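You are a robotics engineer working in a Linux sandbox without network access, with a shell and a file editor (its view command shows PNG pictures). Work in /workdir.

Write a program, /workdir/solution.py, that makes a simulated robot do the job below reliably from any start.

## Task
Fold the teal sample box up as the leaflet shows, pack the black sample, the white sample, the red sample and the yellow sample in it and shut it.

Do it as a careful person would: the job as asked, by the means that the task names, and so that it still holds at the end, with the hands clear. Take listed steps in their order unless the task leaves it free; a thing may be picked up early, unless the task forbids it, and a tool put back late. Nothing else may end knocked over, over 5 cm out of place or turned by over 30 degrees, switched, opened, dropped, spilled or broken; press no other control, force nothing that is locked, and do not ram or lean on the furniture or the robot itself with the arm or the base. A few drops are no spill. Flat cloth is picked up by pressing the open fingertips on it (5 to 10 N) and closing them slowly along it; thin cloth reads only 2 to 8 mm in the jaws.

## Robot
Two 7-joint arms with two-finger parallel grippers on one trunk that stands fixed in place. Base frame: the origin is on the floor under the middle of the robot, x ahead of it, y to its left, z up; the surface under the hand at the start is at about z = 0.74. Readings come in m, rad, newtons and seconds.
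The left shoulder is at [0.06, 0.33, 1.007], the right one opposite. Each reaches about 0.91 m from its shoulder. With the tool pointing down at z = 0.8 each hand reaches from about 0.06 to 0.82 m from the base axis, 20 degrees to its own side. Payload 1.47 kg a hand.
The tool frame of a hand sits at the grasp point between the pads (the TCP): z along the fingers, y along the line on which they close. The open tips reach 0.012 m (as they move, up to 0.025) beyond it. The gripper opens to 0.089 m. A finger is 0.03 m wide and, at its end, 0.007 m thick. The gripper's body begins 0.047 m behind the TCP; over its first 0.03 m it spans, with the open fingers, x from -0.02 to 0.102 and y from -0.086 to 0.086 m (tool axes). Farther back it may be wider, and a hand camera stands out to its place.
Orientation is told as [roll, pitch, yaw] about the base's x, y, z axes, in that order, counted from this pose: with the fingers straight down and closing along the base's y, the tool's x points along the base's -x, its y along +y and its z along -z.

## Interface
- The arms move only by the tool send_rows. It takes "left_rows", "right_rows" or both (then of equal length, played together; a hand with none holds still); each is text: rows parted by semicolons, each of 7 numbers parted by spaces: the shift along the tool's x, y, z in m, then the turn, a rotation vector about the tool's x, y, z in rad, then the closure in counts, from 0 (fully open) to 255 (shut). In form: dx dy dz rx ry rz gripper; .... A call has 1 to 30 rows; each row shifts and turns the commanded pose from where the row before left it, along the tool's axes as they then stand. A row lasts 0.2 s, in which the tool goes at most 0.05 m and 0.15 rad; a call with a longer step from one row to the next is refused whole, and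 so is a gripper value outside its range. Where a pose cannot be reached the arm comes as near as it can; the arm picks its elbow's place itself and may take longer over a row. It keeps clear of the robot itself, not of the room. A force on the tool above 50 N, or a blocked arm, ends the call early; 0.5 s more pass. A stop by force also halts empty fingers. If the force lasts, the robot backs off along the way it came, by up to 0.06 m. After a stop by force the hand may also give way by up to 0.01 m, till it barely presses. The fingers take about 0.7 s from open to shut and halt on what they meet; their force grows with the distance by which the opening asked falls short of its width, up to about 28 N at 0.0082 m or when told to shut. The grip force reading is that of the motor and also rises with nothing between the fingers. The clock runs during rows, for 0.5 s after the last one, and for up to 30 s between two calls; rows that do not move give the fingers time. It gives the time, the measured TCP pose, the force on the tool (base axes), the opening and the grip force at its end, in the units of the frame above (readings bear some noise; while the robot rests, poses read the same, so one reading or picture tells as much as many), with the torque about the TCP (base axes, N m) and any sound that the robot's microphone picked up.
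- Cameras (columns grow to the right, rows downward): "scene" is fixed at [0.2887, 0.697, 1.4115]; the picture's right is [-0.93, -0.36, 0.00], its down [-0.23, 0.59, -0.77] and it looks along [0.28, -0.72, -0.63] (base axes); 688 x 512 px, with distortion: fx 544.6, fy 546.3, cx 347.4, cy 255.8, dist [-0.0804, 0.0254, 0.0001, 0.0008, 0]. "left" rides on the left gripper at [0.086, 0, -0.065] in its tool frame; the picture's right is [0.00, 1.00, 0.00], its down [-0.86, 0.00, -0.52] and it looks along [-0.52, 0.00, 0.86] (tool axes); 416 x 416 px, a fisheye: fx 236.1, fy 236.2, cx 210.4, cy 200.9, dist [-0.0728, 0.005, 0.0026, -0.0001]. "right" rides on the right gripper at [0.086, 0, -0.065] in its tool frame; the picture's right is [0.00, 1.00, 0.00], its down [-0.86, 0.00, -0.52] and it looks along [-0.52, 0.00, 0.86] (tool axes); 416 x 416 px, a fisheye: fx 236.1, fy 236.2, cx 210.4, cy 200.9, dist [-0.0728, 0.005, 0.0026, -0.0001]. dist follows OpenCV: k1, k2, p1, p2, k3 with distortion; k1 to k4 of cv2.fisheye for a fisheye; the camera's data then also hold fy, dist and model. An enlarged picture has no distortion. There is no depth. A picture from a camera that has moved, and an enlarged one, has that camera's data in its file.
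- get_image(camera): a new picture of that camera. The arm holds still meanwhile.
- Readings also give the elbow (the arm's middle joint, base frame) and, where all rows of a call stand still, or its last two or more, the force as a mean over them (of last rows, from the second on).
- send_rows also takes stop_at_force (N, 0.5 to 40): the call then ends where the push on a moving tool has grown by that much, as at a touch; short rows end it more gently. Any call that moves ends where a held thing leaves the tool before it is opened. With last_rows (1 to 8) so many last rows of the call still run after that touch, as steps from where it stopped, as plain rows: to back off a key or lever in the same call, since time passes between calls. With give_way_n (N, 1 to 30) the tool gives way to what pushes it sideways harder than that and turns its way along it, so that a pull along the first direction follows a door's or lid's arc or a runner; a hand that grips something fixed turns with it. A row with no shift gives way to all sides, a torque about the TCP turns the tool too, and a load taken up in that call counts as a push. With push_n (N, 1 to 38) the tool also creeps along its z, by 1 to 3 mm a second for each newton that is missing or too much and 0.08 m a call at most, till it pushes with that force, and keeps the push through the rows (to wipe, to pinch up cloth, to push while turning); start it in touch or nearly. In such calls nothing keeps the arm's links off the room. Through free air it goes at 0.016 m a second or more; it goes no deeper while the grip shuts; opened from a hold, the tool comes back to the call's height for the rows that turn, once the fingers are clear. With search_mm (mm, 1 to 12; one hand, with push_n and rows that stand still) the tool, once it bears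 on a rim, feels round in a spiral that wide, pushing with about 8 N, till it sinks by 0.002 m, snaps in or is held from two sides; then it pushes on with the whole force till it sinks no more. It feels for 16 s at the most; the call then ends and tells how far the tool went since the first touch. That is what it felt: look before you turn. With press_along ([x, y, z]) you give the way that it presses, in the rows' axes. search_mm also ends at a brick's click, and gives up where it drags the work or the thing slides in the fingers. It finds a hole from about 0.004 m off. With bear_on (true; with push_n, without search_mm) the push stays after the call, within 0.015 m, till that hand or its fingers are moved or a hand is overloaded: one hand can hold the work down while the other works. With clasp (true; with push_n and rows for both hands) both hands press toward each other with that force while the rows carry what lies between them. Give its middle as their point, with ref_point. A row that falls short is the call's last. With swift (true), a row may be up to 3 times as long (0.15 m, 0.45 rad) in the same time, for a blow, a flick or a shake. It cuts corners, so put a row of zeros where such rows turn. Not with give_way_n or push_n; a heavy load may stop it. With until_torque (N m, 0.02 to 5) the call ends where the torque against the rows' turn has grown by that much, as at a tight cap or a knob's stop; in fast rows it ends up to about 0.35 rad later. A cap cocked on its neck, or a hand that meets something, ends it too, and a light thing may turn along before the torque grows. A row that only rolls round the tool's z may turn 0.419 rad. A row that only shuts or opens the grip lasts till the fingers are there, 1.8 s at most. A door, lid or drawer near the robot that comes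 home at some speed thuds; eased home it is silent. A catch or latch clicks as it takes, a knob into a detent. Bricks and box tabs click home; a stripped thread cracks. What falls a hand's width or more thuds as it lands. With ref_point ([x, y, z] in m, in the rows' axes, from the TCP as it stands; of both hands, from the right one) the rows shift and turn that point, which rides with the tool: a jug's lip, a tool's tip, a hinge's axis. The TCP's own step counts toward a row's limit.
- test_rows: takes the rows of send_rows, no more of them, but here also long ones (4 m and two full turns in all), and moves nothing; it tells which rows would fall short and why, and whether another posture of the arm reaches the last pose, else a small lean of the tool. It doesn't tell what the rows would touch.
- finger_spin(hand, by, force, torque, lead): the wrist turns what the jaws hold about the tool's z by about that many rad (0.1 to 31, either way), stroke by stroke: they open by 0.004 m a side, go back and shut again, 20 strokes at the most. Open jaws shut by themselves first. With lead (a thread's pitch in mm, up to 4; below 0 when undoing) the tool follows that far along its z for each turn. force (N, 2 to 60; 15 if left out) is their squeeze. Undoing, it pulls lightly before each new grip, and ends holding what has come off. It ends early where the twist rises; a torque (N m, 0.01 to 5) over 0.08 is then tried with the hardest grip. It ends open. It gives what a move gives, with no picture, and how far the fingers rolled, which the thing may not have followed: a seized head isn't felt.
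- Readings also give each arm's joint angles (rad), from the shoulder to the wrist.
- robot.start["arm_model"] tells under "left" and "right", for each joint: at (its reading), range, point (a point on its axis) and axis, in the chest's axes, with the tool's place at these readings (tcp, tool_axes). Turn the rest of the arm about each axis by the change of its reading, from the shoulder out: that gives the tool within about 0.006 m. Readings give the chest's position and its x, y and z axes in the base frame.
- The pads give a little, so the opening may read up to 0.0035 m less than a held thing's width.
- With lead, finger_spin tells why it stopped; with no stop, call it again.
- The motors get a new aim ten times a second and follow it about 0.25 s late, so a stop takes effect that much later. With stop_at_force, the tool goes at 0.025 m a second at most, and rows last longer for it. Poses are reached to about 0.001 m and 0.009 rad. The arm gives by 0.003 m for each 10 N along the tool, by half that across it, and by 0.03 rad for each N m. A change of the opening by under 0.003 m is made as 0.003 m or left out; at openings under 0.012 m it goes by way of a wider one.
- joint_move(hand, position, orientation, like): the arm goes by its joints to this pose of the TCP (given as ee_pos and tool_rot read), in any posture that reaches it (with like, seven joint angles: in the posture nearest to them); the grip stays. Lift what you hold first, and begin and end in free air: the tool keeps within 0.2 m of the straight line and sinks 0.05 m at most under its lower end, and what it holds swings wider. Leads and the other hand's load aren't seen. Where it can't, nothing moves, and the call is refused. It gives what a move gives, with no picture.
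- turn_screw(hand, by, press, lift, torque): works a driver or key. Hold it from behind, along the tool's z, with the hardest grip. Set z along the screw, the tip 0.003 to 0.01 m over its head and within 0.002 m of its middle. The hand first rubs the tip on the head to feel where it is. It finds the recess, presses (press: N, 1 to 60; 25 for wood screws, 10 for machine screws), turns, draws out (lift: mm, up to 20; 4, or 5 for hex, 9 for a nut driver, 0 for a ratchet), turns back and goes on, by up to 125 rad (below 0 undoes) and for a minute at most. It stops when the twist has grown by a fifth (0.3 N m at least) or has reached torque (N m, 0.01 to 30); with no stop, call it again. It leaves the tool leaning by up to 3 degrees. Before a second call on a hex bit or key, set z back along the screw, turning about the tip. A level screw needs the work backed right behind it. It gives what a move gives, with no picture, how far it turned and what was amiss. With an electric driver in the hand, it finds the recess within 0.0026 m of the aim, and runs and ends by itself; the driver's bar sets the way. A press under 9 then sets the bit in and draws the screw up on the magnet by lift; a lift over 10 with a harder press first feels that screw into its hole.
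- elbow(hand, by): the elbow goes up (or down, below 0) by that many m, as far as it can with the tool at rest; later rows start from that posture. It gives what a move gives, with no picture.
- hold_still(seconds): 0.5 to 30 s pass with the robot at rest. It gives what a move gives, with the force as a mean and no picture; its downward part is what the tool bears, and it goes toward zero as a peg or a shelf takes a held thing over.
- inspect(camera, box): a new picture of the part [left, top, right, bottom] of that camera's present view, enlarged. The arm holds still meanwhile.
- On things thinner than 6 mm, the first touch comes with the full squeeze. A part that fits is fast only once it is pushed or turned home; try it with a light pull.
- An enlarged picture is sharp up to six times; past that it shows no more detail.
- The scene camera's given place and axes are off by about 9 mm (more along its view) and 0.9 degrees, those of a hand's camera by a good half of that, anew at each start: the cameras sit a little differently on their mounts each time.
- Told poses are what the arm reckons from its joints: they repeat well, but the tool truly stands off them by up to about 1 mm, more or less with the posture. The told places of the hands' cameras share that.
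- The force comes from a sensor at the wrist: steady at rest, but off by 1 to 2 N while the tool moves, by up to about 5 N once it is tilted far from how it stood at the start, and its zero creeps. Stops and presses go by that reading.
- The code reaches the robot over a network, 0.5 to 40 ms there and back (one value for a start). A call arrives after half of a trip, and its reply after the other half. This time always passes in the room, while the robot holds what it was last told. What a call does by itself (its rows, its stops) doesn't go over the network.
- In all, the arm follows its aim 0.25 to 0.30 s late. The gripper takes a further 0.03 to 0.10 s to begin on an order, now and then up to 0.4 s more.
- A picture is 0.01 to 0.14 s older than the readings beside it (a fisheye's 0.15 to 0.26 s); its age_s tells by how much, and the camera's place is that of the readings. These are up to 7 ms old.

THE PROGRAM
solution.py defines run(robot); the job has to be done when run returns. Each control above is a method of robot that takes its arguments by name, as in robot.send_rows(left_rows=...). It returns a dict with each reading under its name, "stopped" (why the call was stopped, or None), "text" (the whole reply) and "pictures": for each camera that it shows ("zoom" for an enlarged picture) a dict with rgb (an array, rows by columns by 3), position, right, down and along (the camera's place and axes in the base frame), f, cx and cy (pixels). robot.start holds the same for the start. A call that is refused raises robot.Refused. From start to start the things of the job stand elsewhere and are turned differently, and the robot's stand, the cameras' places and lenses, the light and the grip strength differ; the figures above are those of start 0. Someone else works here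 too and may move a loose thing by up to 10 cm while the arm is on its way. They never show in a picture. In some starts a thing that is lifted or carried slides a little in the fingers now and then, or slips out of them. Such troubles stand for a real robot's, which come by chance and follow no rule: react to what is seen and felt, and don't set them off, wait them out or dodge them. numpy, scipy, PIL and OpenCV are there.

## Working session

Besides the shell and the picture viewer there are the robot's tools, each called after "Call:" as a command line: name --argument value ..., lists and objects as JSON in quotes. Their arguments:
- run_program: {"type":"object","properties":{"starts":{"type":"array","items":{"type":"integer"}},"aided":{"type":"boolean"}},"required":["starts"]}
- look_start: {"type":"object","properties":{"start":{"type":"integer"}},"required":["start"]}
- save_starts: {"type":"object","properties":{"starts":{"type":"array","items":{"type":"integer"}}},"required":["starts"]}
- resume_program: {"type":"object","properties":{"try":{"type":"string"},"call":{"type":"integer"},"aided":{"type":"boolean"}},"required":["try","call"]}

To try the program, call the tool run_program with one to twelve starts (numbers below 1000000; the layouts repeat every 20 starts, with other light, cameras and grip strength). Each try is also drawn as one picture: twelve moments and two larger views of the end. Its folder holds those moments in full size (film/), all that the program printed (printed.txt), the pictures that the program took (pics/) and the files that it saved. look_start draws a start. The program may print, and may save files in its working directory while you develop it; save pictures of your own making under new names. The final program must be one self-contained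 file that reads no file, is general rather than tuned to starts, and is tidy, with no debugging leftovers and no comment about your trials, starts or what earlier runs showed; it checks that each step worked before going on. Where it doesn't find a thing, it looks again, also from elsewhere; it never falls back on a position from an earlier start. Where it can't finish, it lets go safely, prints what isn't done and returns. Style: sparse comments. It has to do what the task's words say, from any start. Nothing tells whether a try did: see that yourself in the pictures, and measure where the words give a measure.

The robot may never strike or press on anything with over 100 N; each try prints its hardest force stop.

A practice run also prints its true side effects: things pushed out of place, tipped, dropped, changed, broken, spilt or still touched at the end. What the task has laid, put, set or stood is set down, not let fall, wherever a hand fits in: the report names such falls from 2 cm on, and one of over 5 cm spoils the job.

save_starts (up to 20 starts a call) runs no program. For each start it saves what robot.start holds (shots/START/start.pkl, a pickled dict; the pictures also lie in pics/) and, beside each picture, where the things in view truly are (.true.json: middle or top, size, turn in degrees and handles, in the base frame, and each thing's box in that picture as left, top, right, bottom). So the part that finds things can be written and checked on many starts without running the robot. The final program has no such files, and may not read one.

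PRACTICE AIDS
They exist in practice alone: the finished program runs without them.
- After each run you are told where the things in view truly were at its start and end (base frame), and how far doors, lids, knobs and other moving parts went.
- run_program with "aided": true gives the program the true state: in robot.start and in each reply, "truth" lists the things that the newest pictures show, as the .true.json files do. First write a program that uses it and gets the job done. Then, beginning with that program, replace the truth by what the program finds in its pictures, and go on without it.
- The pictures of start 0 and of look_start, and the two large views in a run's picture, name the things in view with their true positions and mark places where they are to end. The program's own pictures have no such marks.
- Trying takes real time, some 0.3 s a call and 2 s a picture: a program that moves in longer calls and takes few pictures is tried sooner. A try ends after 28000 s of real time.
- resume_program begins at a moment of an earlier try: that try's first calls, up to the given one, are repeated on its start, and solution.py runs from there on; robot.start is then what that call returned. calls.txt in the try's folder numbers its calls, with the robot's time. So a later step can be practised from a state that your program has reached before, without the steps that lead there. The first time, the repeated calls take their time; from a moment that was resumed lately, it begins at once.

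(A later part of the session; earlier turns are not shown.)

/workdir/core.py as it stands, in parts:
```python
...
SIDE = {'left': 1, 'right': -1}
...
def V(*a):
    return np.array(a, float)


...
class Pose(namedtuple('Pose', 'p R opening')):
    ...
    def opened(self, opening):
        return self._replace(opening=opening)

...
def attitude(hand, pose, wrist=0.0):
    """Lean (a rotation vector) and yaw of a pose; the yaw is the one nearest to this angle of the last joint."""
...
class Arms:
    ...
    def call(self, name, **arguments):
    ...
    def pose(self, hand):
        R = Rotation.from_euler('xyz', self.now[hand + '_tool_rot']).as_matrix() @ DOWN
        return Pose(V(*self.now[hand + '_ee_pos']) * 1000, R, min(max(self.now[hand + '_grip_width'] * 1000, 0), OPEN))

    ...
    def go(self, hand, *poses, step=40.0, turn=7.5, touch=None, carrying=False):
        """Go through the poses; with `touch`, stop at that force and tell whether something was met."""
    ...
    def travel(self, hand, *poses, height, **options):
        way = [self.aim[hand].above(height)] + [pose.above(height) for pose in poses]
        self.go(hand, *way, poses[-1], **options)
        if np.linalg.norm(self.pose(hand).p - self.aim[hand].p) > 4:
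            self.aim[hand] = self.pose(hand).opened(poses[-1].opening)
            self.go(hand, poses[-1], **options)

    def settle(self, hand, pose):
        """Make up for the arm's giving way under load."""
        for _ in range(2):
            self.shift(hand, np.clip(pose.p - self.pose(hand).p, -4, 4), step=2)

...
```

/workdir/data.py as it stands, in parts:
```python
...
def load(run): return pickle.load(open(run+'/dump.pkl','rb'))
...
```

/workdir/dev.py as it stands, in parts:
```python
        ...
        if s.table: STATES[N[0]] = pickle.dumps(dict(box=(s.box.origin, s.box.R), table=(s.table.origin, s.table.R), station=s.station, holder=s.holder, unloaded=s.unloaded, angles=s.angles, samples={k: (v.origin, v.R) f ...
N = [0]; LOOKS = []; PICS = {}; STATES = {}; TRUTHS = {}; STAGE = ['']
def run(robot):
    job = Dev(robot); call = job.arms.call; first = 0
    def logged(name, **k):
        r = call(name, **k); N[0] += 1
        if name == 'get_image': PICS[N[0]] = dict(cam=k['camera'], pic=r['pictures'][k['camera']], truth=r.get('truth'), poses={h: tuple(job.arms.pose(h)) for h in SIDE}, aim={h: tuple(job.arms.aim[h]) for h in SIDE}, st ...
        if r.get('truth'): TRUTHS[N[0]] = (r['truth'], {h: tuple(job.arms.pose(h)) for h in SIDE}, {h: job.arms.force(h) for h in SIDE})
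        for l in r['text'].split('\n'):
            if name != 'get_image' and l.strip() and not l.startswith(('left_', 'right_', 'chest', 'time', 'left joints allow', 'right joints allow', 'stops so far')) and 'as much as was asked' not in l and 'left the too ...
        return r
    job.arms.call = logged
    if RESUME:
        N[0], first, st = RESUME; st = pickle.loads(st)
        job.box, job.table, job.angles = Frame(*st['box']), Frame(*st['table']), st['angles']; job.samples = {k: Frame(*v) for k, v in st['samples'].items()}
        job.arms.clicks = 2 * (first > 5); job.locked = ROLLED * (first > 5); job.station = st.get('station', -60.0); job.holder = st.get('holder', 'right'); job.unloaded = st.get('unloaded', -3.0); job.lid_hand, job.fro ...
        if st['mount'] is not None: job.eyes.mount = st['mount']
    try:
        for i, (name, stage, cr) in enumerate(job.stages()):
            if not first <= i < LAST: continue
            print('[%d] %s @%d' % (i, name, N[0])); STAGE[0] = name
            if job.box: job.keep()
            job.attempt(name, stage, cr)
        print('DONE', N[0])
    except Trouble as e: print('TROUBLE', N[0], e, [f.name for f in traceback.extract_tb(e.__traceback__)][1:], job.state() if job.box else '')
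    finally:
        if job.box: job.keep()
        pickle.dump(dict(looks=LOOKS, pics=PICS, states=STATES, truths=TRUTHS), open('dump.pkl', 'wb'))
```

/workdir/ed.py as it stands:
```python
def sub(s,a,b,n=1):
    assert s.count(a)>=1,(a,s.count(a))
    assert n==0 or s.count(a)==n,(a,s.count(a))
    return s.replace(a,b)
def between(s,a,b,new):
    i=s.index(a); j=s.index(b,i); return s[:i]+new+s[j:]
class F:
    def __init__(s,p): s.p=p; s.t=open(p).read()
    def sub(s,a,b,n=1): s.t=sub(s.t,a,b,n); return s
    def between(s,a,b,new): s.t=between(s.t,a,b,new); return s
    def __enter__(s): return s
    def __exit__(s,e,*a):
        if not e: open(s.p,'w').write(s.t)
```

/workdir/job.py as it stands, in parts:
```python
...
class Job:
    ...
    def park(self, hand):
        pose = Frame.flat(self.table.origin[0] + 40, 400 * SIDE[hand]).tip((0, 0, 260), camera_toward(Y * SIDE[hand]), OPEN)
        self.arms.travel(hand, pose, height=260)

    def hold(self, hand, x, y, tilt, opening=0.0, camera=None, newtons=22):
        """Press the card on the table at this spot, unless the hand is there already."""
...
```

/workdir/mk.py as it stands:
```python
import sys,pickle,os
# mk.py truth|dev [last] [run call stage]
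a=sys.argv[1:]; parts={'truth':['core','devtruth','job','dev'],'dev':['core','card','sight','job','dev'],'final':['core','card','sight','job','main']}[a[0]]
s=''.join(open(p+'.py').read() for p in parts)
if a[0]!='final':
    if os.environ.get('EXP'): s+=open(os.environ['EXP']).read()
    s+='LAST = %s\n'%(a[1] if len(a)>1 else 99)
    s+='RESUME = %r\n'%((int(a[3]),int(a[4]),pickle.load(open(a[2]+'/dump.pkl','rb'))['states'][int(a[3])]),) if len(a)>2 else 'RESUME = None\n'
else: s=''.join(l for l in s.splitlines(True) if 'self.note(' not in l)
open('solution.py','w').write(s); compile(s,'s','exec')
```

```bash
cd /workdir && python3 - <<'EOF'
from ed import *
with F('core.py') as f:
    f.sub("    def settle(self, hand, pose):",'''    def wound_up(self, hand):
        return np.degrees(np.abs(self.now[hand + '_joint angles'][0:5:2])).max() > 110

    def unwind(self, hand):
        """Bring joints that have crept toward their ends back to the middle, with the tool where it is."""
        if self.wound_up(hand):
            like = V(*self.now[hand + '_joint angles']) * (0, 1, 0, 1, 0, 1, 1)
            self.call('joint_move', hand=hand, position=self.now[hand + '_ee_pos'], orientation=self.now[hand + '_tool_rot'], like=like.tolist())
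            self.aim[hand] = self.pose(hand).opened(self.aim[hand].opening)

    def settle(self, hand, pose):''')
with F('job.py') as f:
    f.sub("        self.arms.travel(hand, pose, height=260)\n","        self.arms.travel(hand, pose, height=260)\n        self.arms.unwind(hand)\n")
with F('dev.py') as f:
    f.sub("        r = call(name, **k); N[0] += 1\n","        r = call(name, **k); N[0] += 1; JOINTS[N[0]] = {h: np.degrees(job.arms.now[h + '_joint angles']) for h in SIDE}\n        if name == 'joint_move': print('  UNWIND', N[0], k['hand'], np.round(np.degrees(k['like'])), np.round(JOINTS[N[0]][k['hand']]))\n")
    f.sub("N = [0]; LOOKS","N = [0]; JOINTS = {}; LOOKS").sub("truths=TRUTHS)","truths=TRUTHS, joints=JOINTS)")
EOF
python3 mk.py dev 99 runs/053_start32 431 8
```

```text
(no output)
```

Call:
resume_program --try "runs/053_start32" --call 431 --aided true

```text
start 32: the program ran to its end; ended at 934 s after 87 calls; force stops 0; side effects: sample box lid is still touched; picture: runs/054_start32/film.png
truly, at the start (base frame, m): teal sample box middle [0.43, -0.089, 0.741], turned 3.0 degrees; black sample middle [0.583, 0.238, 0.761], turned -8.0 degrees; teal sample box inside top [0.43, -0.088, 0.743], turned 3.0 degrees; white sample middle [0.596, 0.333, 0.761], turned -8.0 degrees; red sample middle [0.492, -0.441, 0.761], turned 83.0 degrees; yellow sample middle [0.397, -0.429, 0.761], turned 83.0 degrees; parts board middle [0.445, -0.435, 0.746], turned 83.0 degrees; teal sample box inner wall middle [0.44, -0.244, 0.741], turned to 0.0 degrees (shut 90.0, open 0.0); teal sample box wall top middle [0.438, -0.217, 0.741], turned to -0.0 degrees (shut 90.0, open 0.0); teal sample box lid middle [0.418, 0.107, 0.741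], turned to 0.0 degrees (shut 90.0, open 0.0); teal sample box right lid wing middle [0.518, 0.116, 0.741], turned to 0.0 degrees (shut 90.0, open 0.0); teal sample box back wall middle [0.424, 0.011, 0.741], turned to -0.0 degrees (shut 90.0, open 0.0); teal sample box front wall middle [0.436, -0.19, 0.741], turned to -0.0 degrees (shut 90.0, open 0.0); teal sample box right front ear middle [0.547, -0.185, 0.741], turned to -0.0 degrees (shut 90.0, open 0.0); teal sample box right back ear middle [0.534, 0.017, 0.741], turned to 0.0 degrees (shut 90.0, open 0.0); teal sample box lid flap middle [0.413, 0.197, 0.741], turned to 0.0 degrees (shut 90.0, open 0.0)
truly, at the end (base frame, m): teal sample box middle [0.275, -0.13, 0.747], turned -2.0 degrees; black sample middle [0.583, 0.238, 0.761], turned -8.0 degrees; teal sample box inside top [0.275, -0.129, 0.749], turned -2.0 degrees; white sample middle [0.596, 0.333, 0.761], turned -8.0 degrees; red sample middle [0.492, -0.441, 0.761], turned 83.0 degrees; yellow sample middle [0.397, -0.429, 0.761], turned 83.0 degrees; teal sample box lid middle [0.281, 0.065, 0.745], turned to 2.4 degrees (shut 90.0, open 0.0); teal sample box back wall middle [0.278, -0.03, 0.742], turned to 4.4 degrees (shut 90.0, open 0.0); teal sample box left back ear middle [0.217, -0.052, 0.766], turned to 85.9 degrees (shut 90.0, open 0.0); teal sample box left lid wing middle [0.181, 0.072, 0.745], turned to 1.2 degrees (shut 90.0, open 0.0); teal sample box right back ear middle [0.336, -0.06, 0.765], turned to 95.3 degrees (shut 90.0, open 0.0); teal sample box right lid wing middle [0.381, 0.065, 0.745], turned to 0.0 degrees (shut 90.0, open 0.0); teal sample box lid flap middle [0.283, 0.149, 0.764], turned to 50.4 degrees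 (shut 90.0, open 0.0); teal sample box left side middle [0.188, -0.126, 0.771], turned to 89.5 degrees (shut 90.0, open 0.0); teal sample box right side middle [0.361, -0.131, 0.771], turned to 91.6 degrees (shut 90.0, open 0.0); teal sample box wall top middle [0.273, -0.2, 0.801], turned to 88.0 degrees (shut 90.0, open 0.0)
truly, parts that move: teal sample box inner wall turns from 90 (shut) to 0 (open) degrees: 0 at the start, 0 to 105.3 on the way, 91.2 at the end; teal sample box wall top turns from 90 (shut) to 0 (open) degrees: -0 at the start, -0 to 97.8 on the way, 88 at the end; teal sample box lid turns from 90 (shut) to 0 (open) degrees: 0 at the start, 0 to 19.4 on the way, 2.4 at the end; teal sample box right lid wing turns from 90 (shut) to 0 (open) degrees: 0 at the start, 0 to 0 on the way, 0 at the end; teal sample box back wall turns from 90 (shut) to 0 (open) degrees: -0 at the start, -0 to 90.5 on the way, 4.4 at the end; teal sample box front wall turns from 90 (shut) to 0 (open) degrees: -0 at the start, -0 to 90.6 on the way, 89.4 at the end; teal sample box right front ear turns from 90 (shut) to 0 (open) degrees: -0 at the start, -0 to 91.3 on the way, 89.6 at the end; teal sample box right back ear turns from 90 (shut) to 0 (open) degrees: 0 at the start, -38.4 to 167.6 on the way, 95.3 at the end
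[8] folding the flap @431
  443 in25 y-132 -1.6 e(0.8 -0.7 0.2) s1.00  | IW=91 BW=2 NS=90 NBE=86 FS=92 FBE=95 tilt4
  *446 F=102 tilt4 F[ 0  4 -1] w0.0
  449 in25 y-132 -1.6 e(0.3 -0.7 0.3) s0.97 F:50(-0) | F=50 tilt4
[9] folding the wings @449
  NOTE[466] right hand out of reach, approached as far as the arm can: row 8 (row 8: joint 1, 7 at its end (1 is at the shoulder); short by 0.004 m and 0.0 rad)
Trying folding the wings again: the right hand cannot reach a pose.
  RECOVER 466 ['wings', 'seesaw', 'hold', 'press', 'go'] L=2 tilt3
  473 in24 y-131 -1.7 e(-1.2 -0.1 0.1) s0.86 BW:5(+2) NW:-1(+99) FW:-1(+99) | FW=89 WT=88 NFE=90 FFE=90
  NOTE[492] right hand out of reach, approached as far as the arm can: row 8 (row 8: joint 1, 7 at its end (1 is at the shoulder); short by 0.003 m and 0.0 rad)
Trying folding the wings again: the right hand cannot reach a pose.
  RECOVER 492 ['wings', 'seesaw', 'hold', 'press', 'go']  tilt4
  499 in25 y-131 -1.9 e(-0.5 -0.1 -0.0) s0.95 BW:6(+2) NW:-2(+99) FW:-2(+99) | BW=4
  NOTE[518] right hand out of reach, approached as far as the arm can: row 8 (row 8: joint 1, 7 at its end (1 is at the shoulder); short by 0.004 m and 0.0 rad)
TROUBLE 518 the right hand cannot reach a pose ['attempt', 'wings', 'seesaw', 'hold', 'press', 'go']  tilt4
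```

```bash
cd /workdir && python3 - <<'EOF'
import pickle,numpy as np
J=pickle.load(open('runs/054_start32/dump.pkl','rb'))['joints']
np.set_printoptions(precision=0,suppress=True,linewidth=200)
for h in ('right','left'):
    last=None
    for n in sorted(J):
        if n>492: break
        q=J[n][h]
        if last is None or np.abs(q-last).max()>12 or n in (465,466) and h=='right': print(h[0],n,q); last=q
EOF
sed -n 456,467p runs/054_start32/calls.txt | tr '\n' ';'
```

```text
r 432 [ 75. -23. -59. 178.  -5.   8. 112.]
r 434 [152. -14. -97. 150.   1.   7.  53.]
r 436 [ 175.  -26. -130.  144.  -60.    1.  100.]
r 438 [ 175.  -30. -132.  142.  -74.    3.  111.]
r 450 [ 162.  -39. -117.  141.  -81.   14.  114.]
r 451 [133. -40. -91. 152. -64.  22.  96.]
r 453 [ 151.  -36. -114.  148.  -80.   11.  108.]
r 462 [135.  -8. -79. 149.  -6.  25. 153.]
r 464 [ 177.  -17. -125.  149.  -30.   15.  169.]
r 465 [ 176.  -17. -125.  149.  -30.   15.  169.]
r 466 [ 176.  -20. -126.  148.  -37.   15.  175.]
r 470 [117. -21. -60. 145. -21.  38. 164.]
r 471 [ 65. -82. -40. 143. -43. 111. 130.]
r 472 [120. -62. -48. 136. -41.  95.  90.]
r 474 [ 65. -82. -40. 142. -43. 111. 130.]
r 475 [134. -76. -88. 149. -88.  54. 107.]
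r 479 [ 138.  -78. -101.  148. -101.   50.  110.]
r 488 [142. -21. -89. 147. -32.  29. 172.]
r 490 [ 174.  -18. -123.  148.  -33.   17.  171.]
l 432 [ -3. -44.  38. 160.  29.  60.  99.]
l 444 [ -3. -25.  22. 172.  43.  49.  69.]
l 445 [ -1.  -9.  23. 171.  51.  35.  61.]
l 446 [  5. -20.  28. 169.  51.  45.  76.]
l 448 [ -4. -44.  39. 160.  30.  60.  98.]
l 459 [ 27. -25. -13. 154.  -7.  51. -87.]
l 460 [  47.  -13.  -20.  144.   -6.   49. -150.]
l 468 [ -4. -44.   3. 145.   2.  79.   7.]
l 469 [-31. -50.  10. 148.   8.  81.  64.]
l 485 [ 21. -32. -19. 152. -11.  59. -90.]
l 486 [  50.  -13.  -23.  144.   -7.   49. -149.]
456 781.7 s send_rows;457 782.7 s send_rows;458 783.6 s send_rows;459 790.3 s send_rows;460 793.8 s send_rows;461 795.1 s send_rows;462 799.2 s send_rows;463 800.0 s send_rows;464 802.5 s send_rows;465 803.5 s hold_still;466 805.6 s send_rows;467 806.4 s send_rows;
```

```bash
cd /workdir && python3 - <<'EOF'
from ed import *
with F('core.py') as f:
    f.between("    def wound_up(self","    def settle(self",'''    def unwind(self, hand):
        """Raise an elbow that has swung so far out that the shoulder's joints near their ends."""
        if np.degrees(np.abs(self.now[hand + '_joint angles'][0:5:2])).max() > 115:
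            self.call('elbow', hand=hand, by=0.3)

''')
    f.sub("            self.go(hand, poses[-1], **options)\n","            self.go(hand, poses[-1], **options)\n        self.unwind(hand)\n")
with F('job.py') as f:
    f.sub("        self.arms.unwind(hand)\n","")
with F('dev.py') as f:
    f.sub("if name == 'joint_move': print('  UNWIND', N[0], k['hand'], np.round(np.degrees(k['like'])), np.round(JOINTS[N[0]][k['hand']]))","if name == 'elbow': print('  UNWIND', N[0], k['hand'][0], np.round(JOINTS.get(N[0] - 1, JOINTS[N[0]])[k['hand']][:5]).astype(int), np.round(JOINTS[N[0]][k['hand']][:5]).astype(int), round(np.linalg.norm(job.arms.pose(k['hand']).p - job.arms.aim[k['hand']].p), 1))")
EOF
python3 mk.py dev 99 runs/054_start32 449 9
```

```text
(no output)
```

Call:
resume_program --try "runs/054_start32" --call 449 --aided true

```text
start 32: the program ran to its end; ended at 1136 s after 208 calls; force stops 2, the hardest at 151 N; side effects: sample box lid is still touched; picture: runs/055_start32/film.png
truly, at the start (base frame, m): teal sample box middle [0.43, -0.089, 0.741], turned 3.0 degrees; black sample middle [0.583, 0.238, 0.761], turned -8.0 degrees; teal sample box inside top [0.43, -0.088, 0.743], turned 3.0 degrees; white sample middle [0.596, 0.333, 0.761], turned -8.0 degrees; red sample middle [0.492, -0.441, 0.761], turned 83.0 degrees; yellow sample middle [0.397, -0.429, 0.761], turned 83.0 degrees; parts board middle [0.445, -0.435, 0.746], turned 83.0 degrees; teal sample box inner wall middle [0.44, -0.244, 0.741], turned to 0.0 degrees (shut 90.0, open 0.0); teal sample box wall top middle [0.438, -0.217, 0.741], turned to -0.0 degrees (shut 90.0, open 0.0); teal sample box lid middle [0.418, 0.107, 0.741], turned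 to 0.0 degrees (shut 90.0, open 0.0); teal sample box right lid wing middle [0.518, 0.116, 0.741], turned to 0.0 degrees (shut 90.0, open 0.0); teal sample box back wall middle [0.424, 0.011, 0.741], turned to -0.0 degrees (shut 90.0, open 0.0); teal sample box front wall middle [0.436, -0.19, 0.741], turned to -0.0 degrees (shut 90.0, open 0.0); teal sample box right front ear middle [0.547, -0.185, 0.741], turned to -0.0 degrees (shut 90.0, open 0.0); teal sample box right back ear middle [0.534, 0.017, 0.741], turned to 0.0 degrees (shut 90.0, open 0.0); teal sample box lid flap middle [0.413, 0.197, 0.741], turned to 0.0 degrees (shut 90.0, open 0.0)
truly, at the end (base frame, m): teal sample box middle [0.395, -0.128, 0.752], turned 2.0 degrees; black sample middle [0.583, 0.238, 0.761], turned -8.0 degrees; teal sample box inside top [0.395, -0.126, 0.754], turned 2.0 degrees; white sample middle [0.596, 0.333, 0.761], turned -8.0 degrees; red sample middle [0.492, -0.441, 0.761], turned 83.0 degrees; yellow sample middle [0.397, -0.429, 0.761], turned 83.0 degrees; teal sample box lid middle [0.387, 0.068, 0.741], turned to 1.6 degrees (shut 90.0, open 0.0); teal sample box back wall middle [0.391, -0.028, 0.742], turned to 5.6 degrees (shut 90.0, open 0.0); teal sample box left lid wing middle [0.287, 0.067, 0.742], turned to 0.8 degrees (shut 90.0, open 0.0); teal sample box left back ear middle [0.332, -0.052, 0.767], turned to 85.7 degrees (shut 90.0, open 0.0); teal sample box right lid wing middle [0.467, 0.074, 0.76], turned to 95.3 degrees (shut 90.0, open 0.0); teal sample box right back ear middle [0.451, -0.052, 0.767], turned to 95.2 degrees (shut 90.0, open 0.0); teal sample box lid flap middle [0.384, 0.152, 0.757], turned to 50.1 degrees (shut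 90.0, open 0.0); teal sample box left side middle [0.308, -0.128, 0.776], turned to 89.5 degrees (shut 90.0, open 0.0); teal sample box right side middle [0.481, -0.121, 0.776], turned to 91.5 degrees (shut 90.0, open 0.0); teal sample box wall top middle [0.398, -0.194, 0.809], turned to 88.0 degrees (shut 90.0, open 0.0)
truly, parts that move: teal sample box inner wall turns from 90 (shut) to 0 (open) degrees: 0 at the start, 0 to 91.2 on the way, 91.2 at the end; teal sample box wall top turns from 90 (shut) to 0 (open) degrees: -0 at the start, -0 to 88 on the way, 88 at the end; teal sample box lid turns from 90 (shut) to 0 (open) degrees: 0 at the start, 0 to 4.1 on the way, 1.6 at the end; teal sample box right lid wing turns from 90 (shut) to 0 (open) degrees: 0 at the start, 0 to 161.5 on the way, 95.3 at the end; teal sample box back wall turns from 90 (shut) to 0 (open) degrees: -0 at the start, -0 to 8.2 on the way, 5.6 at the end; teal sample box front wall turns from 90 (shut) to 0 (open) degrees: -0 at the start, -0 to 89.4 on the way, 89.4 at the end; teal sample box right front ear turns from 90 (shut) to 0 (open) degrees: -0 at the start, -0 to 89.6 on the way, 89.6 at the end; teal sample box right back ear turns from 90 (shut) to 0 (open) degrees: 0 at the start, 0 to 95.3 on the way, 95.2 at the end
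 e(5.0 1.2 0.9) s0.91 NW:6(+4) |  tilt10
  NOTE[600] stopped in row 13 (left hand): the force on the tool passed its limit at 151 N (the readings are from after the stop); the commanded pose is now the measured one
  NOTE[601] stopped in row 1 (left hand): the force on the tool passed its limit at 54 N (the readings are from after the stop); the commanded pose is now the measured one
Trying folding the wings again: stopped in row 1 (left hand): the force on the tool passed its limit at 54 N (the readings are from after the stop); the commanded pose is now the measured one.
  RECOVER 601 ['wings', 'stand_up', 'fold', 'go', 'restore', 'go']  tilt6
  610 AGAIN in144 y-129 2.2 e(-1.5 0.1 -0.0) s0.79 BW:6(+1) NW:-3(+99) FW:95(-0) | 
  UNWIND 623 l [122 -59 -84 121 -60] [ 129  -12 -106  126  -15] 1.5
  NOTE[623] left hand out of reach, approached as far as the arm can: row 1
  624 in146 y-125 2.8 e(0.7 3.2 0.6) s1.00 FW:95(-0) |  tilt7
  UNWIND 627 l [ 142   86 -119  156   62] [ 173   49 -136  160   36] 1.3
  NOTE[627] left hand out of reach, approached as far as the arm can: row 1
  628 in148 y-128 2.1 e(2.3 -0.5 -0.1) s0.93 NW:-3(-4) |  tilt7
  NOTE[629] left hand out of reach, approached as far as the arm can: row 4 (row 4: joint 1 at its end (1 is at the shoulder); short by 0.017 m and 0.052 rad)
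Trying folding the wings again: the left hand cannot reach a pose.
  RECOVER 629 ['wings', 'stand_up', 'fold', 'go']  tilt7
  UNWIND 632 l [ 108   64 -146  146   30] [ 145   50 -167  148   10] 1.0
  NOTE[632] left hand out of reach, approached as far as the arm can: row 1
  636 in145 y-128 2.2 e(-0.4 0.9 -0.0) s0.76 BW:7(+1) NW:60(+99) FW:95(-0) | 
  UNWIND 639 r [ 151  -22 -110  140    1] [ 174  -11 -131  138   31] 0.3
  NOTE[639] right hand out of reach, approached as far as the arm can: row 1
  UNWIND 651 l [ 148   -7 -127  126   -7] [ 148   -7 -127  126   -7] 0.4
  NOTE[651] left hand out of reach, approached as far as the arm can: row 1
  652 in145 y-126 2.9 e(-0.2 2.3 0.7) s1.00 FW:95(-0) |  tilt7
  UNWIND 655 l [ 151   73 -121  157   56] [ 175   47 -138  160   34] 0.6
  NOTE[655] left hand out of reach, approached as far as the arm can: row 1
  656 in148 y-128 2.1 e(2.5 0.0 -0.1) s0.92 NW:-4(-4) |  tilt7
  NOTE[657] left hand out of reach, approached as far as the arm can: row 4 (row 4: joint 1 at its end (1 is at the shoulder); short by 0.015 m and 0.052 rad)
TROUBLE 657 the left hand cannot reach a pose ['attempt', 'wings', 'stand_up', 'fold', 'go']  tilt7
```

```bash
cd /workdir && head -34 runs/055_start32/printed.txt | grep -v "row 1$" | cut -c1-150; python3 - <<'EOF'
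import pickle,numpy as np
exec(open('core.py').read())
d=pickle.load(open('runs/055_start32/dump.pkl','rb')); J=d['joints']; T=d['truths']
np.set_printoptions(precision=0,suppress=True,linewidth=200)
for n in range(590,602):
    p=Pose(*T[n][1]['left']); print(n,J[n]['left'],p.p,attitude('left',p),T[n][2]['left'],T[n][2]['right'])
EOF
sed -n 596,602p runs/055_start32/calls.txt | tr '\n' ';'; ls runs/055_start32/film
```

```text
[9] folding the wings @449
  UNWIND 452 r [133 -40 -91 152 -64] [121 -13 -67 157  18] 1.4
  474 in24 y-131 -2.0 e(-0.7 -0.2 -0.1) s0.94 FW:0(+0) | WT=88 IW=91 BW=4 L=2 F=50 NS=90 NBE=86 FS=92 FBE=95 tilt5
  *476 NW=12 tilt7 F[-13  -4  31] w88.0
  *479 NW=14 FW=74 tilt8 F[ 5 -2 -2] w0.0
  483 in25 y-130 -1.8 e(-0.7 0.1 -0.0) s0.92 FW:34(-1) | NW=2 FW=36 tilt5
  UNWIND 487 r [120 -13 -66 157  19] [ 96  -6 -37 154  45] 0.2
  497 in24 y-132 -1.9 e(-1.0 -0.4 -0.1) s1.00 FW:34(-2) |  tilt6
  *503 FW=160 tilt6 F[1 0 2] w0.0
  506 in25 y-131 -1.7 e(-1.1 0.3 -0.6) s0.99 FW:94(-1) | FW=96 tilt6
  534 AGAIN in61 y-132 1.0 e(-1.9 -3.0 -0.1) s0.77  | FW=89 BW=7 NFE=90
  553 AGAIN in102 y-132 3.7 e(-1.2 -4.6 0.7) s0.83  | 
  565 AGAIN in135 y-131 5.2 e(-1.3 -5.3 0.5) s0.75  | 
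  583 AGAIN in147 y-133 5.7 e(-0.7 -7.6 0.7) s0.77  | 
  597 in151 y-123 6.0 e(5.0 1.2 0.9) s0.91 NW:6(+4) |  tilt10
  NOTE[600] stopped in row 13 (left hand): the force on the tool passed its limit at 151 N (the readings are from after the stop); the commanded pose 
  NOTE[601] stopped in row 1 (left hand): the force on the tool passed its limit at 54 N (the readings are from after the stop); the commanded pose is
Trying folding the wings again: stopped in row 1 (left hand): the force on the tool passed its limit at 54 N (the readings are from after the stop); t
  RECOVER 601 ['wings', 'stand_up', 'fold', 'go', 'restore', 'go']  tilt6
  610 AGAIN in144 y-129 2.2 e(-1.5 0.1 -0.0) s0.79 BW:6(+1) NW:-3(+99) FW:95(-0) | 
  UNWIND 623 l [122 -59 -84 121 -60] [ 129  -12 -106  126  -15] 1.5
  624 in146 y-125 2.8 e(0.7 3.2 0.6) s1.00 FW:95(-0) |  tilt7
  UNWIND 627 l [ 142   86 -119  156   62] [ 173   49 -136  160   36] 1.3
  628 in148 y-128 2.1 e(2.3 -0.5 -0.1) s0.93 NW:-3(-4) |  tilt7
  NOTE[629] left hand out of reach, approached as far as the arm can: row 4 (row 4: joint 1 at its end (1 is at the shoulder); short by 0.017 m and 0.
Trying folding the wings again: the left hand cannot reach a pose.
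  RECOVER 629 ['wings', 'stand_up', 'fold', 'go']  tilt7
  UNWIND 632 l [ 108   64 -146  146   30] [ 145   50 -167  148   10] 1.0
  636 in145 y-128 2.2 e(-0.4 0.9 -0.0) s0.76 BW:7(+1) NW:60(+99) FW:95(-0) | 
590 [  42.  -12.  -15.  144.   -4.   49. -151.] [393. 160. 889.] [-0.  0.  0. -2.] [ 0. -0.  0.] [-0. -1.  7.]
591 [  42.  -12.  -15.  144.   -4.   49. -151.] [393. 160. 889.] [-0.  0.  0. -2.] [ 0. -0.  0.] [-2. -3. 14.]
592 [  42.  -12.  -15.  144.   -4.   49. -151.] [393. 160. 889.] [-0.  0.  0. -2.] [ 0. -0.  0.] [-4. -5. 20.]
593 [  42.  -12.  -15.  144.   -4.   49. -151.] [393. 160. 889.] [-0.  0.  0. -2.] [0. 0. 0.] [-4. -5. 20.]
594 [  42.  -12.  -15.  144.   -4.   49. -151.] [393. 160. 889.] [-0.  0.  0. -2.] [ 0. -0.  0.] [-6. -6. 23.]
595 [  4. -58.  23. 170.  21.  67.  14.] [248. 239. 890.] [  0.  -0.   0. 186.] [ 0.  0. -0.] [-5. -5. 22.]
596 [  8. -44.  35. 161.  27.  60.  26.] [257. 150. 890.] [  0.  -0.   0. 186.] [0. 0. 0.] [-5. -5. 23.]
597 [  8. -44.  35. 161.  27.  60.  26.] [257. 150. 890.] [  0.  -0.   0. 186.] [0. 0. 0.] [-5. -5. 23.]
598 [ 21. -24.  51. 171.  -4.  20.  80.] [222.  89. 797.] [  2. -20.   0. 186.] [ 0. -0.  1.] [-5. -6. 23.]
599 [ 27.  -3.  32. 165. -63.  19. 125.] [223.  90. 752.] [  2. -20.   0. 186.] [0. 0. 0.] [-5. -5. 23.]
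600 [ 28.  -6.  28. 167. -49.  16. 107.] [233.  95. 760.] [  2. -17.   0. 184.] [ 0.  1. -1.] [-2.  2.  7.]
601 [ 28.  -6.  28. 167. -50.  16. 108.] [233.  93. 760.] [  2. -17.   0. 184.] [ 0. -0.  0.] [1. 1. 3.]
596 990.9 s send_rows;597 990.9 s get_image;598 992.9 s send_rows;599 995.9 s send_rows;600 998.8 s send_rows;601 999.5 s send_rows;602 1003.6 s send_rows;00_737s.png
01_777s.png
02_819s.png
03_819s.png
04_863s.png
05_910s.png
06_958s.png
07_1011s.png
08_1068s.png
09_1068s.png
10_1124s.png
11_1136s.png
```

```bash
cd /workdir && python3 - <<'EOF'
import pickle,numpy as np
exec(open('core.py').read())
d=pickle.load(open('runs/055_start32/dump.pkl','rb')); J=d['joints']; T=d['truths']
np.set_printoptions(precision=0,suppress=True,linewidth=200)
for h,a,b in (('left',600,628),('right',449,640)):
    last=None
    for n in range(a+1,b):
        q=J[n][h]
        if last is None or np.abs(q-last).max()>15: p=Pose(*T[n][1][h]); print(h[0],n,q,p.p,attitude(h,p)[[0,1,3]]); last=q
import glob
for i in (0,3,6,9,12,16):
    s=pickle.load(open(f'shots/{i}/start.pkl','rb')); print(i,np.degrees(s['left_joint angles']),np.degrees(s['right_joint angles']))
EOF
```

```text
l 601 [ 28.  -6.  28. 167. -50.  16. 108.] [233.  93. 760.] [  2. -17. 184.]
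l 602 [ 51. -36.  13. 164. -11.  46.  74.] [232.  92. 894.] [  2. -17. 184.]
l 603 [ 13. -54. -21. 148. -17.  84.  92.] [ 288.  400. 1011.] [ -0.   0. 270.]
l 621 [ 82. -53. -67. 137. -49.  77. -63.] [431. 324. 924.] [ 0. -0. 76.]
l 622 [ 122.  -59.  -84.  121.  -60.   79. -116.] [492. 170. 890.] [-0. -0.  2.]
l 623 [ 129.  -12. -106.  126.  -15.   52. -146.] [492. 171. 891.] [ 0. -0.  2.]
l 625 [ 140.   86. -124.  162.   56.   96.  -22.] [267. 224. 890.] [  0.   0. 183.]
l 627 [ 173.   49. -136.  160.   36.   65.   11.] [270. 165. 890.] [ -0.   0. 183.]
r 450 [ 162.  -39. -117.  141.  -81.   14.  114.] [281.  64. 776.] [  25.   -1. -182.]
r 451 [133. -40. -91. 152. -64.  22.  96.] [279.  18. 834.] [  25.   -0. -181.]
r 452 [121. -13. -67. 157.  18.   8.  36.] [279.  18. 833.] [  25.   -0. -181.]
r 454 [ 167.  -18. -113.  156.   22.   -4.   30.] [279.  18. 776.] [  25.   -0. -181.]
r 464 [ 83.  -2. -25. 149.  10.  24. 141.] [266.  18. 821.] [  10.   -0. -272.]
r 466 [ 86.  10. -24. 149.  31.  16. 125.] [267.  18. 767.] [  10.   -0. -272.]
r 486 [120. -13. -66. 157.  19.   8.  37.] [278.  19. 834.] [  25.   -1. -182.]
r 487 [ 96.  -6. -37. 154.  45.  12.  17.] [279.  19. 834.] [  25.   -1. -182.]
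r 489 [ 97.  10. -36. 148.  86.  16. -17.] [278.  20. 778.] [  25.   -1. -182.]
r 508 [ 37. -36. -11. 176.  21.  31. 102.] [ 273. -169.  834.] [  20.   -1. -272.]
r 510 [ 57. -19. -26. 176.  39.  13.  85.] [ 274. -169.  778.] [  20.   -1. -272.]
r 544 [ 66.  -5. -39. 162.  51.  19.  70.] [ 340. -168.  771.] [  20.   -1. -271.]
r 567 [ 63. -12. -45. 153.  21.  32.  86.] [ 388. -168.  834.] [  20.    2. -265.]
r 569 [ 69.   4. -47. 151.  50.  29.  62.] [ 387. -168.  778.] [  20.    2. -265.]
r 585 [ 87.  10. -45. 136.  55.  33.  -8.] [381.  16. 834.] [  25.    2. -174.]
r 587 [ 81.  20. -37. 134.  71.  32. -22.] [381.  16. 778.] [  25.    2. -174.]
r 604 [ 86.  -2. -45. 137.  35.  35.   8.] [382.  16. 895.] [  25.    3. -174.]
r 605 [ 22. -56. -26. 147. -21.  86.  98.] [ 289. -401. 1012.] [   0.   -0. -270.]
r 606 [ 67. -16. -30. 123.  -8.  71.  35.] [ 398. -103. 1012.] [  -0.    0. -174.]
r 611 [ 22. -57. -26. 147. -22.  86.  98.] [ 288. -401. 1012.] [   0.   -0. -270.]
r 612 [102.  15. -60. 135.  62.  36.  -9.] [388.  21. 835.] [  25.    1. -178.]
r 614 [ 93.  25. -50. 133.  78.  37. -22.] [387.  21. 777.] [  25.    1. -178.]
r 633 [107.  -1. -65. 136.  34.  33.  12.] [387.  21. 894.] [  25.    1. -178.]
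r 634 [ 28. -59. -30. 147. -25.  89. 103.] [ 288. -400. 1011.] [   0.    0. -270.]
r 635 [ 78. -19. -40. 124. -13.  71.  43.] [ 395. -108. 1012.] [   0.    0. -178.]
r 637 [ 28. -60. -30. 147. -25.  89. 103.] [ 288. -400. 1011.] [  -0.   -0. -270.]
r 638 [ 151.  -22. -110.  140.    1.   17.   34.] [388.  22. 834.] [  25.    1. -178.]
r 639 [ 174.  -11. -131.  138.   31.   21.   11.] [388.  22. 834.] [  25.    1. -178.]
0 [  32.   -7.   -3.  112.   -0.   75. -151.] [  81.  -31.  -46.  118.  -22.   85. -139.]
3 [  76.  -34.  -58.  128.  -30.   74. -148.] [ -59.   35.   93.  109.  -36.   76. -136.]
6 [  39.  -12.  -13.  124.   -3.   68. -152.] [  79.  -36.  -44.  118.  -24.   89. -139.]
9 [  71.  -29.  -42.  125.  -19.   78. -143.] [  29.   -6.    1.  112.    0.   74. -150.]
12 [  28.   -4.    3.  112.    0.   72. -149.] [  79.  -34.  -45.  121.  -24.   84. -139.]
16 [  38.  -20.  -15.  118.   -5.   81. -155.] [-35.   8.  -3. 101.   0.  71. 142.]
```

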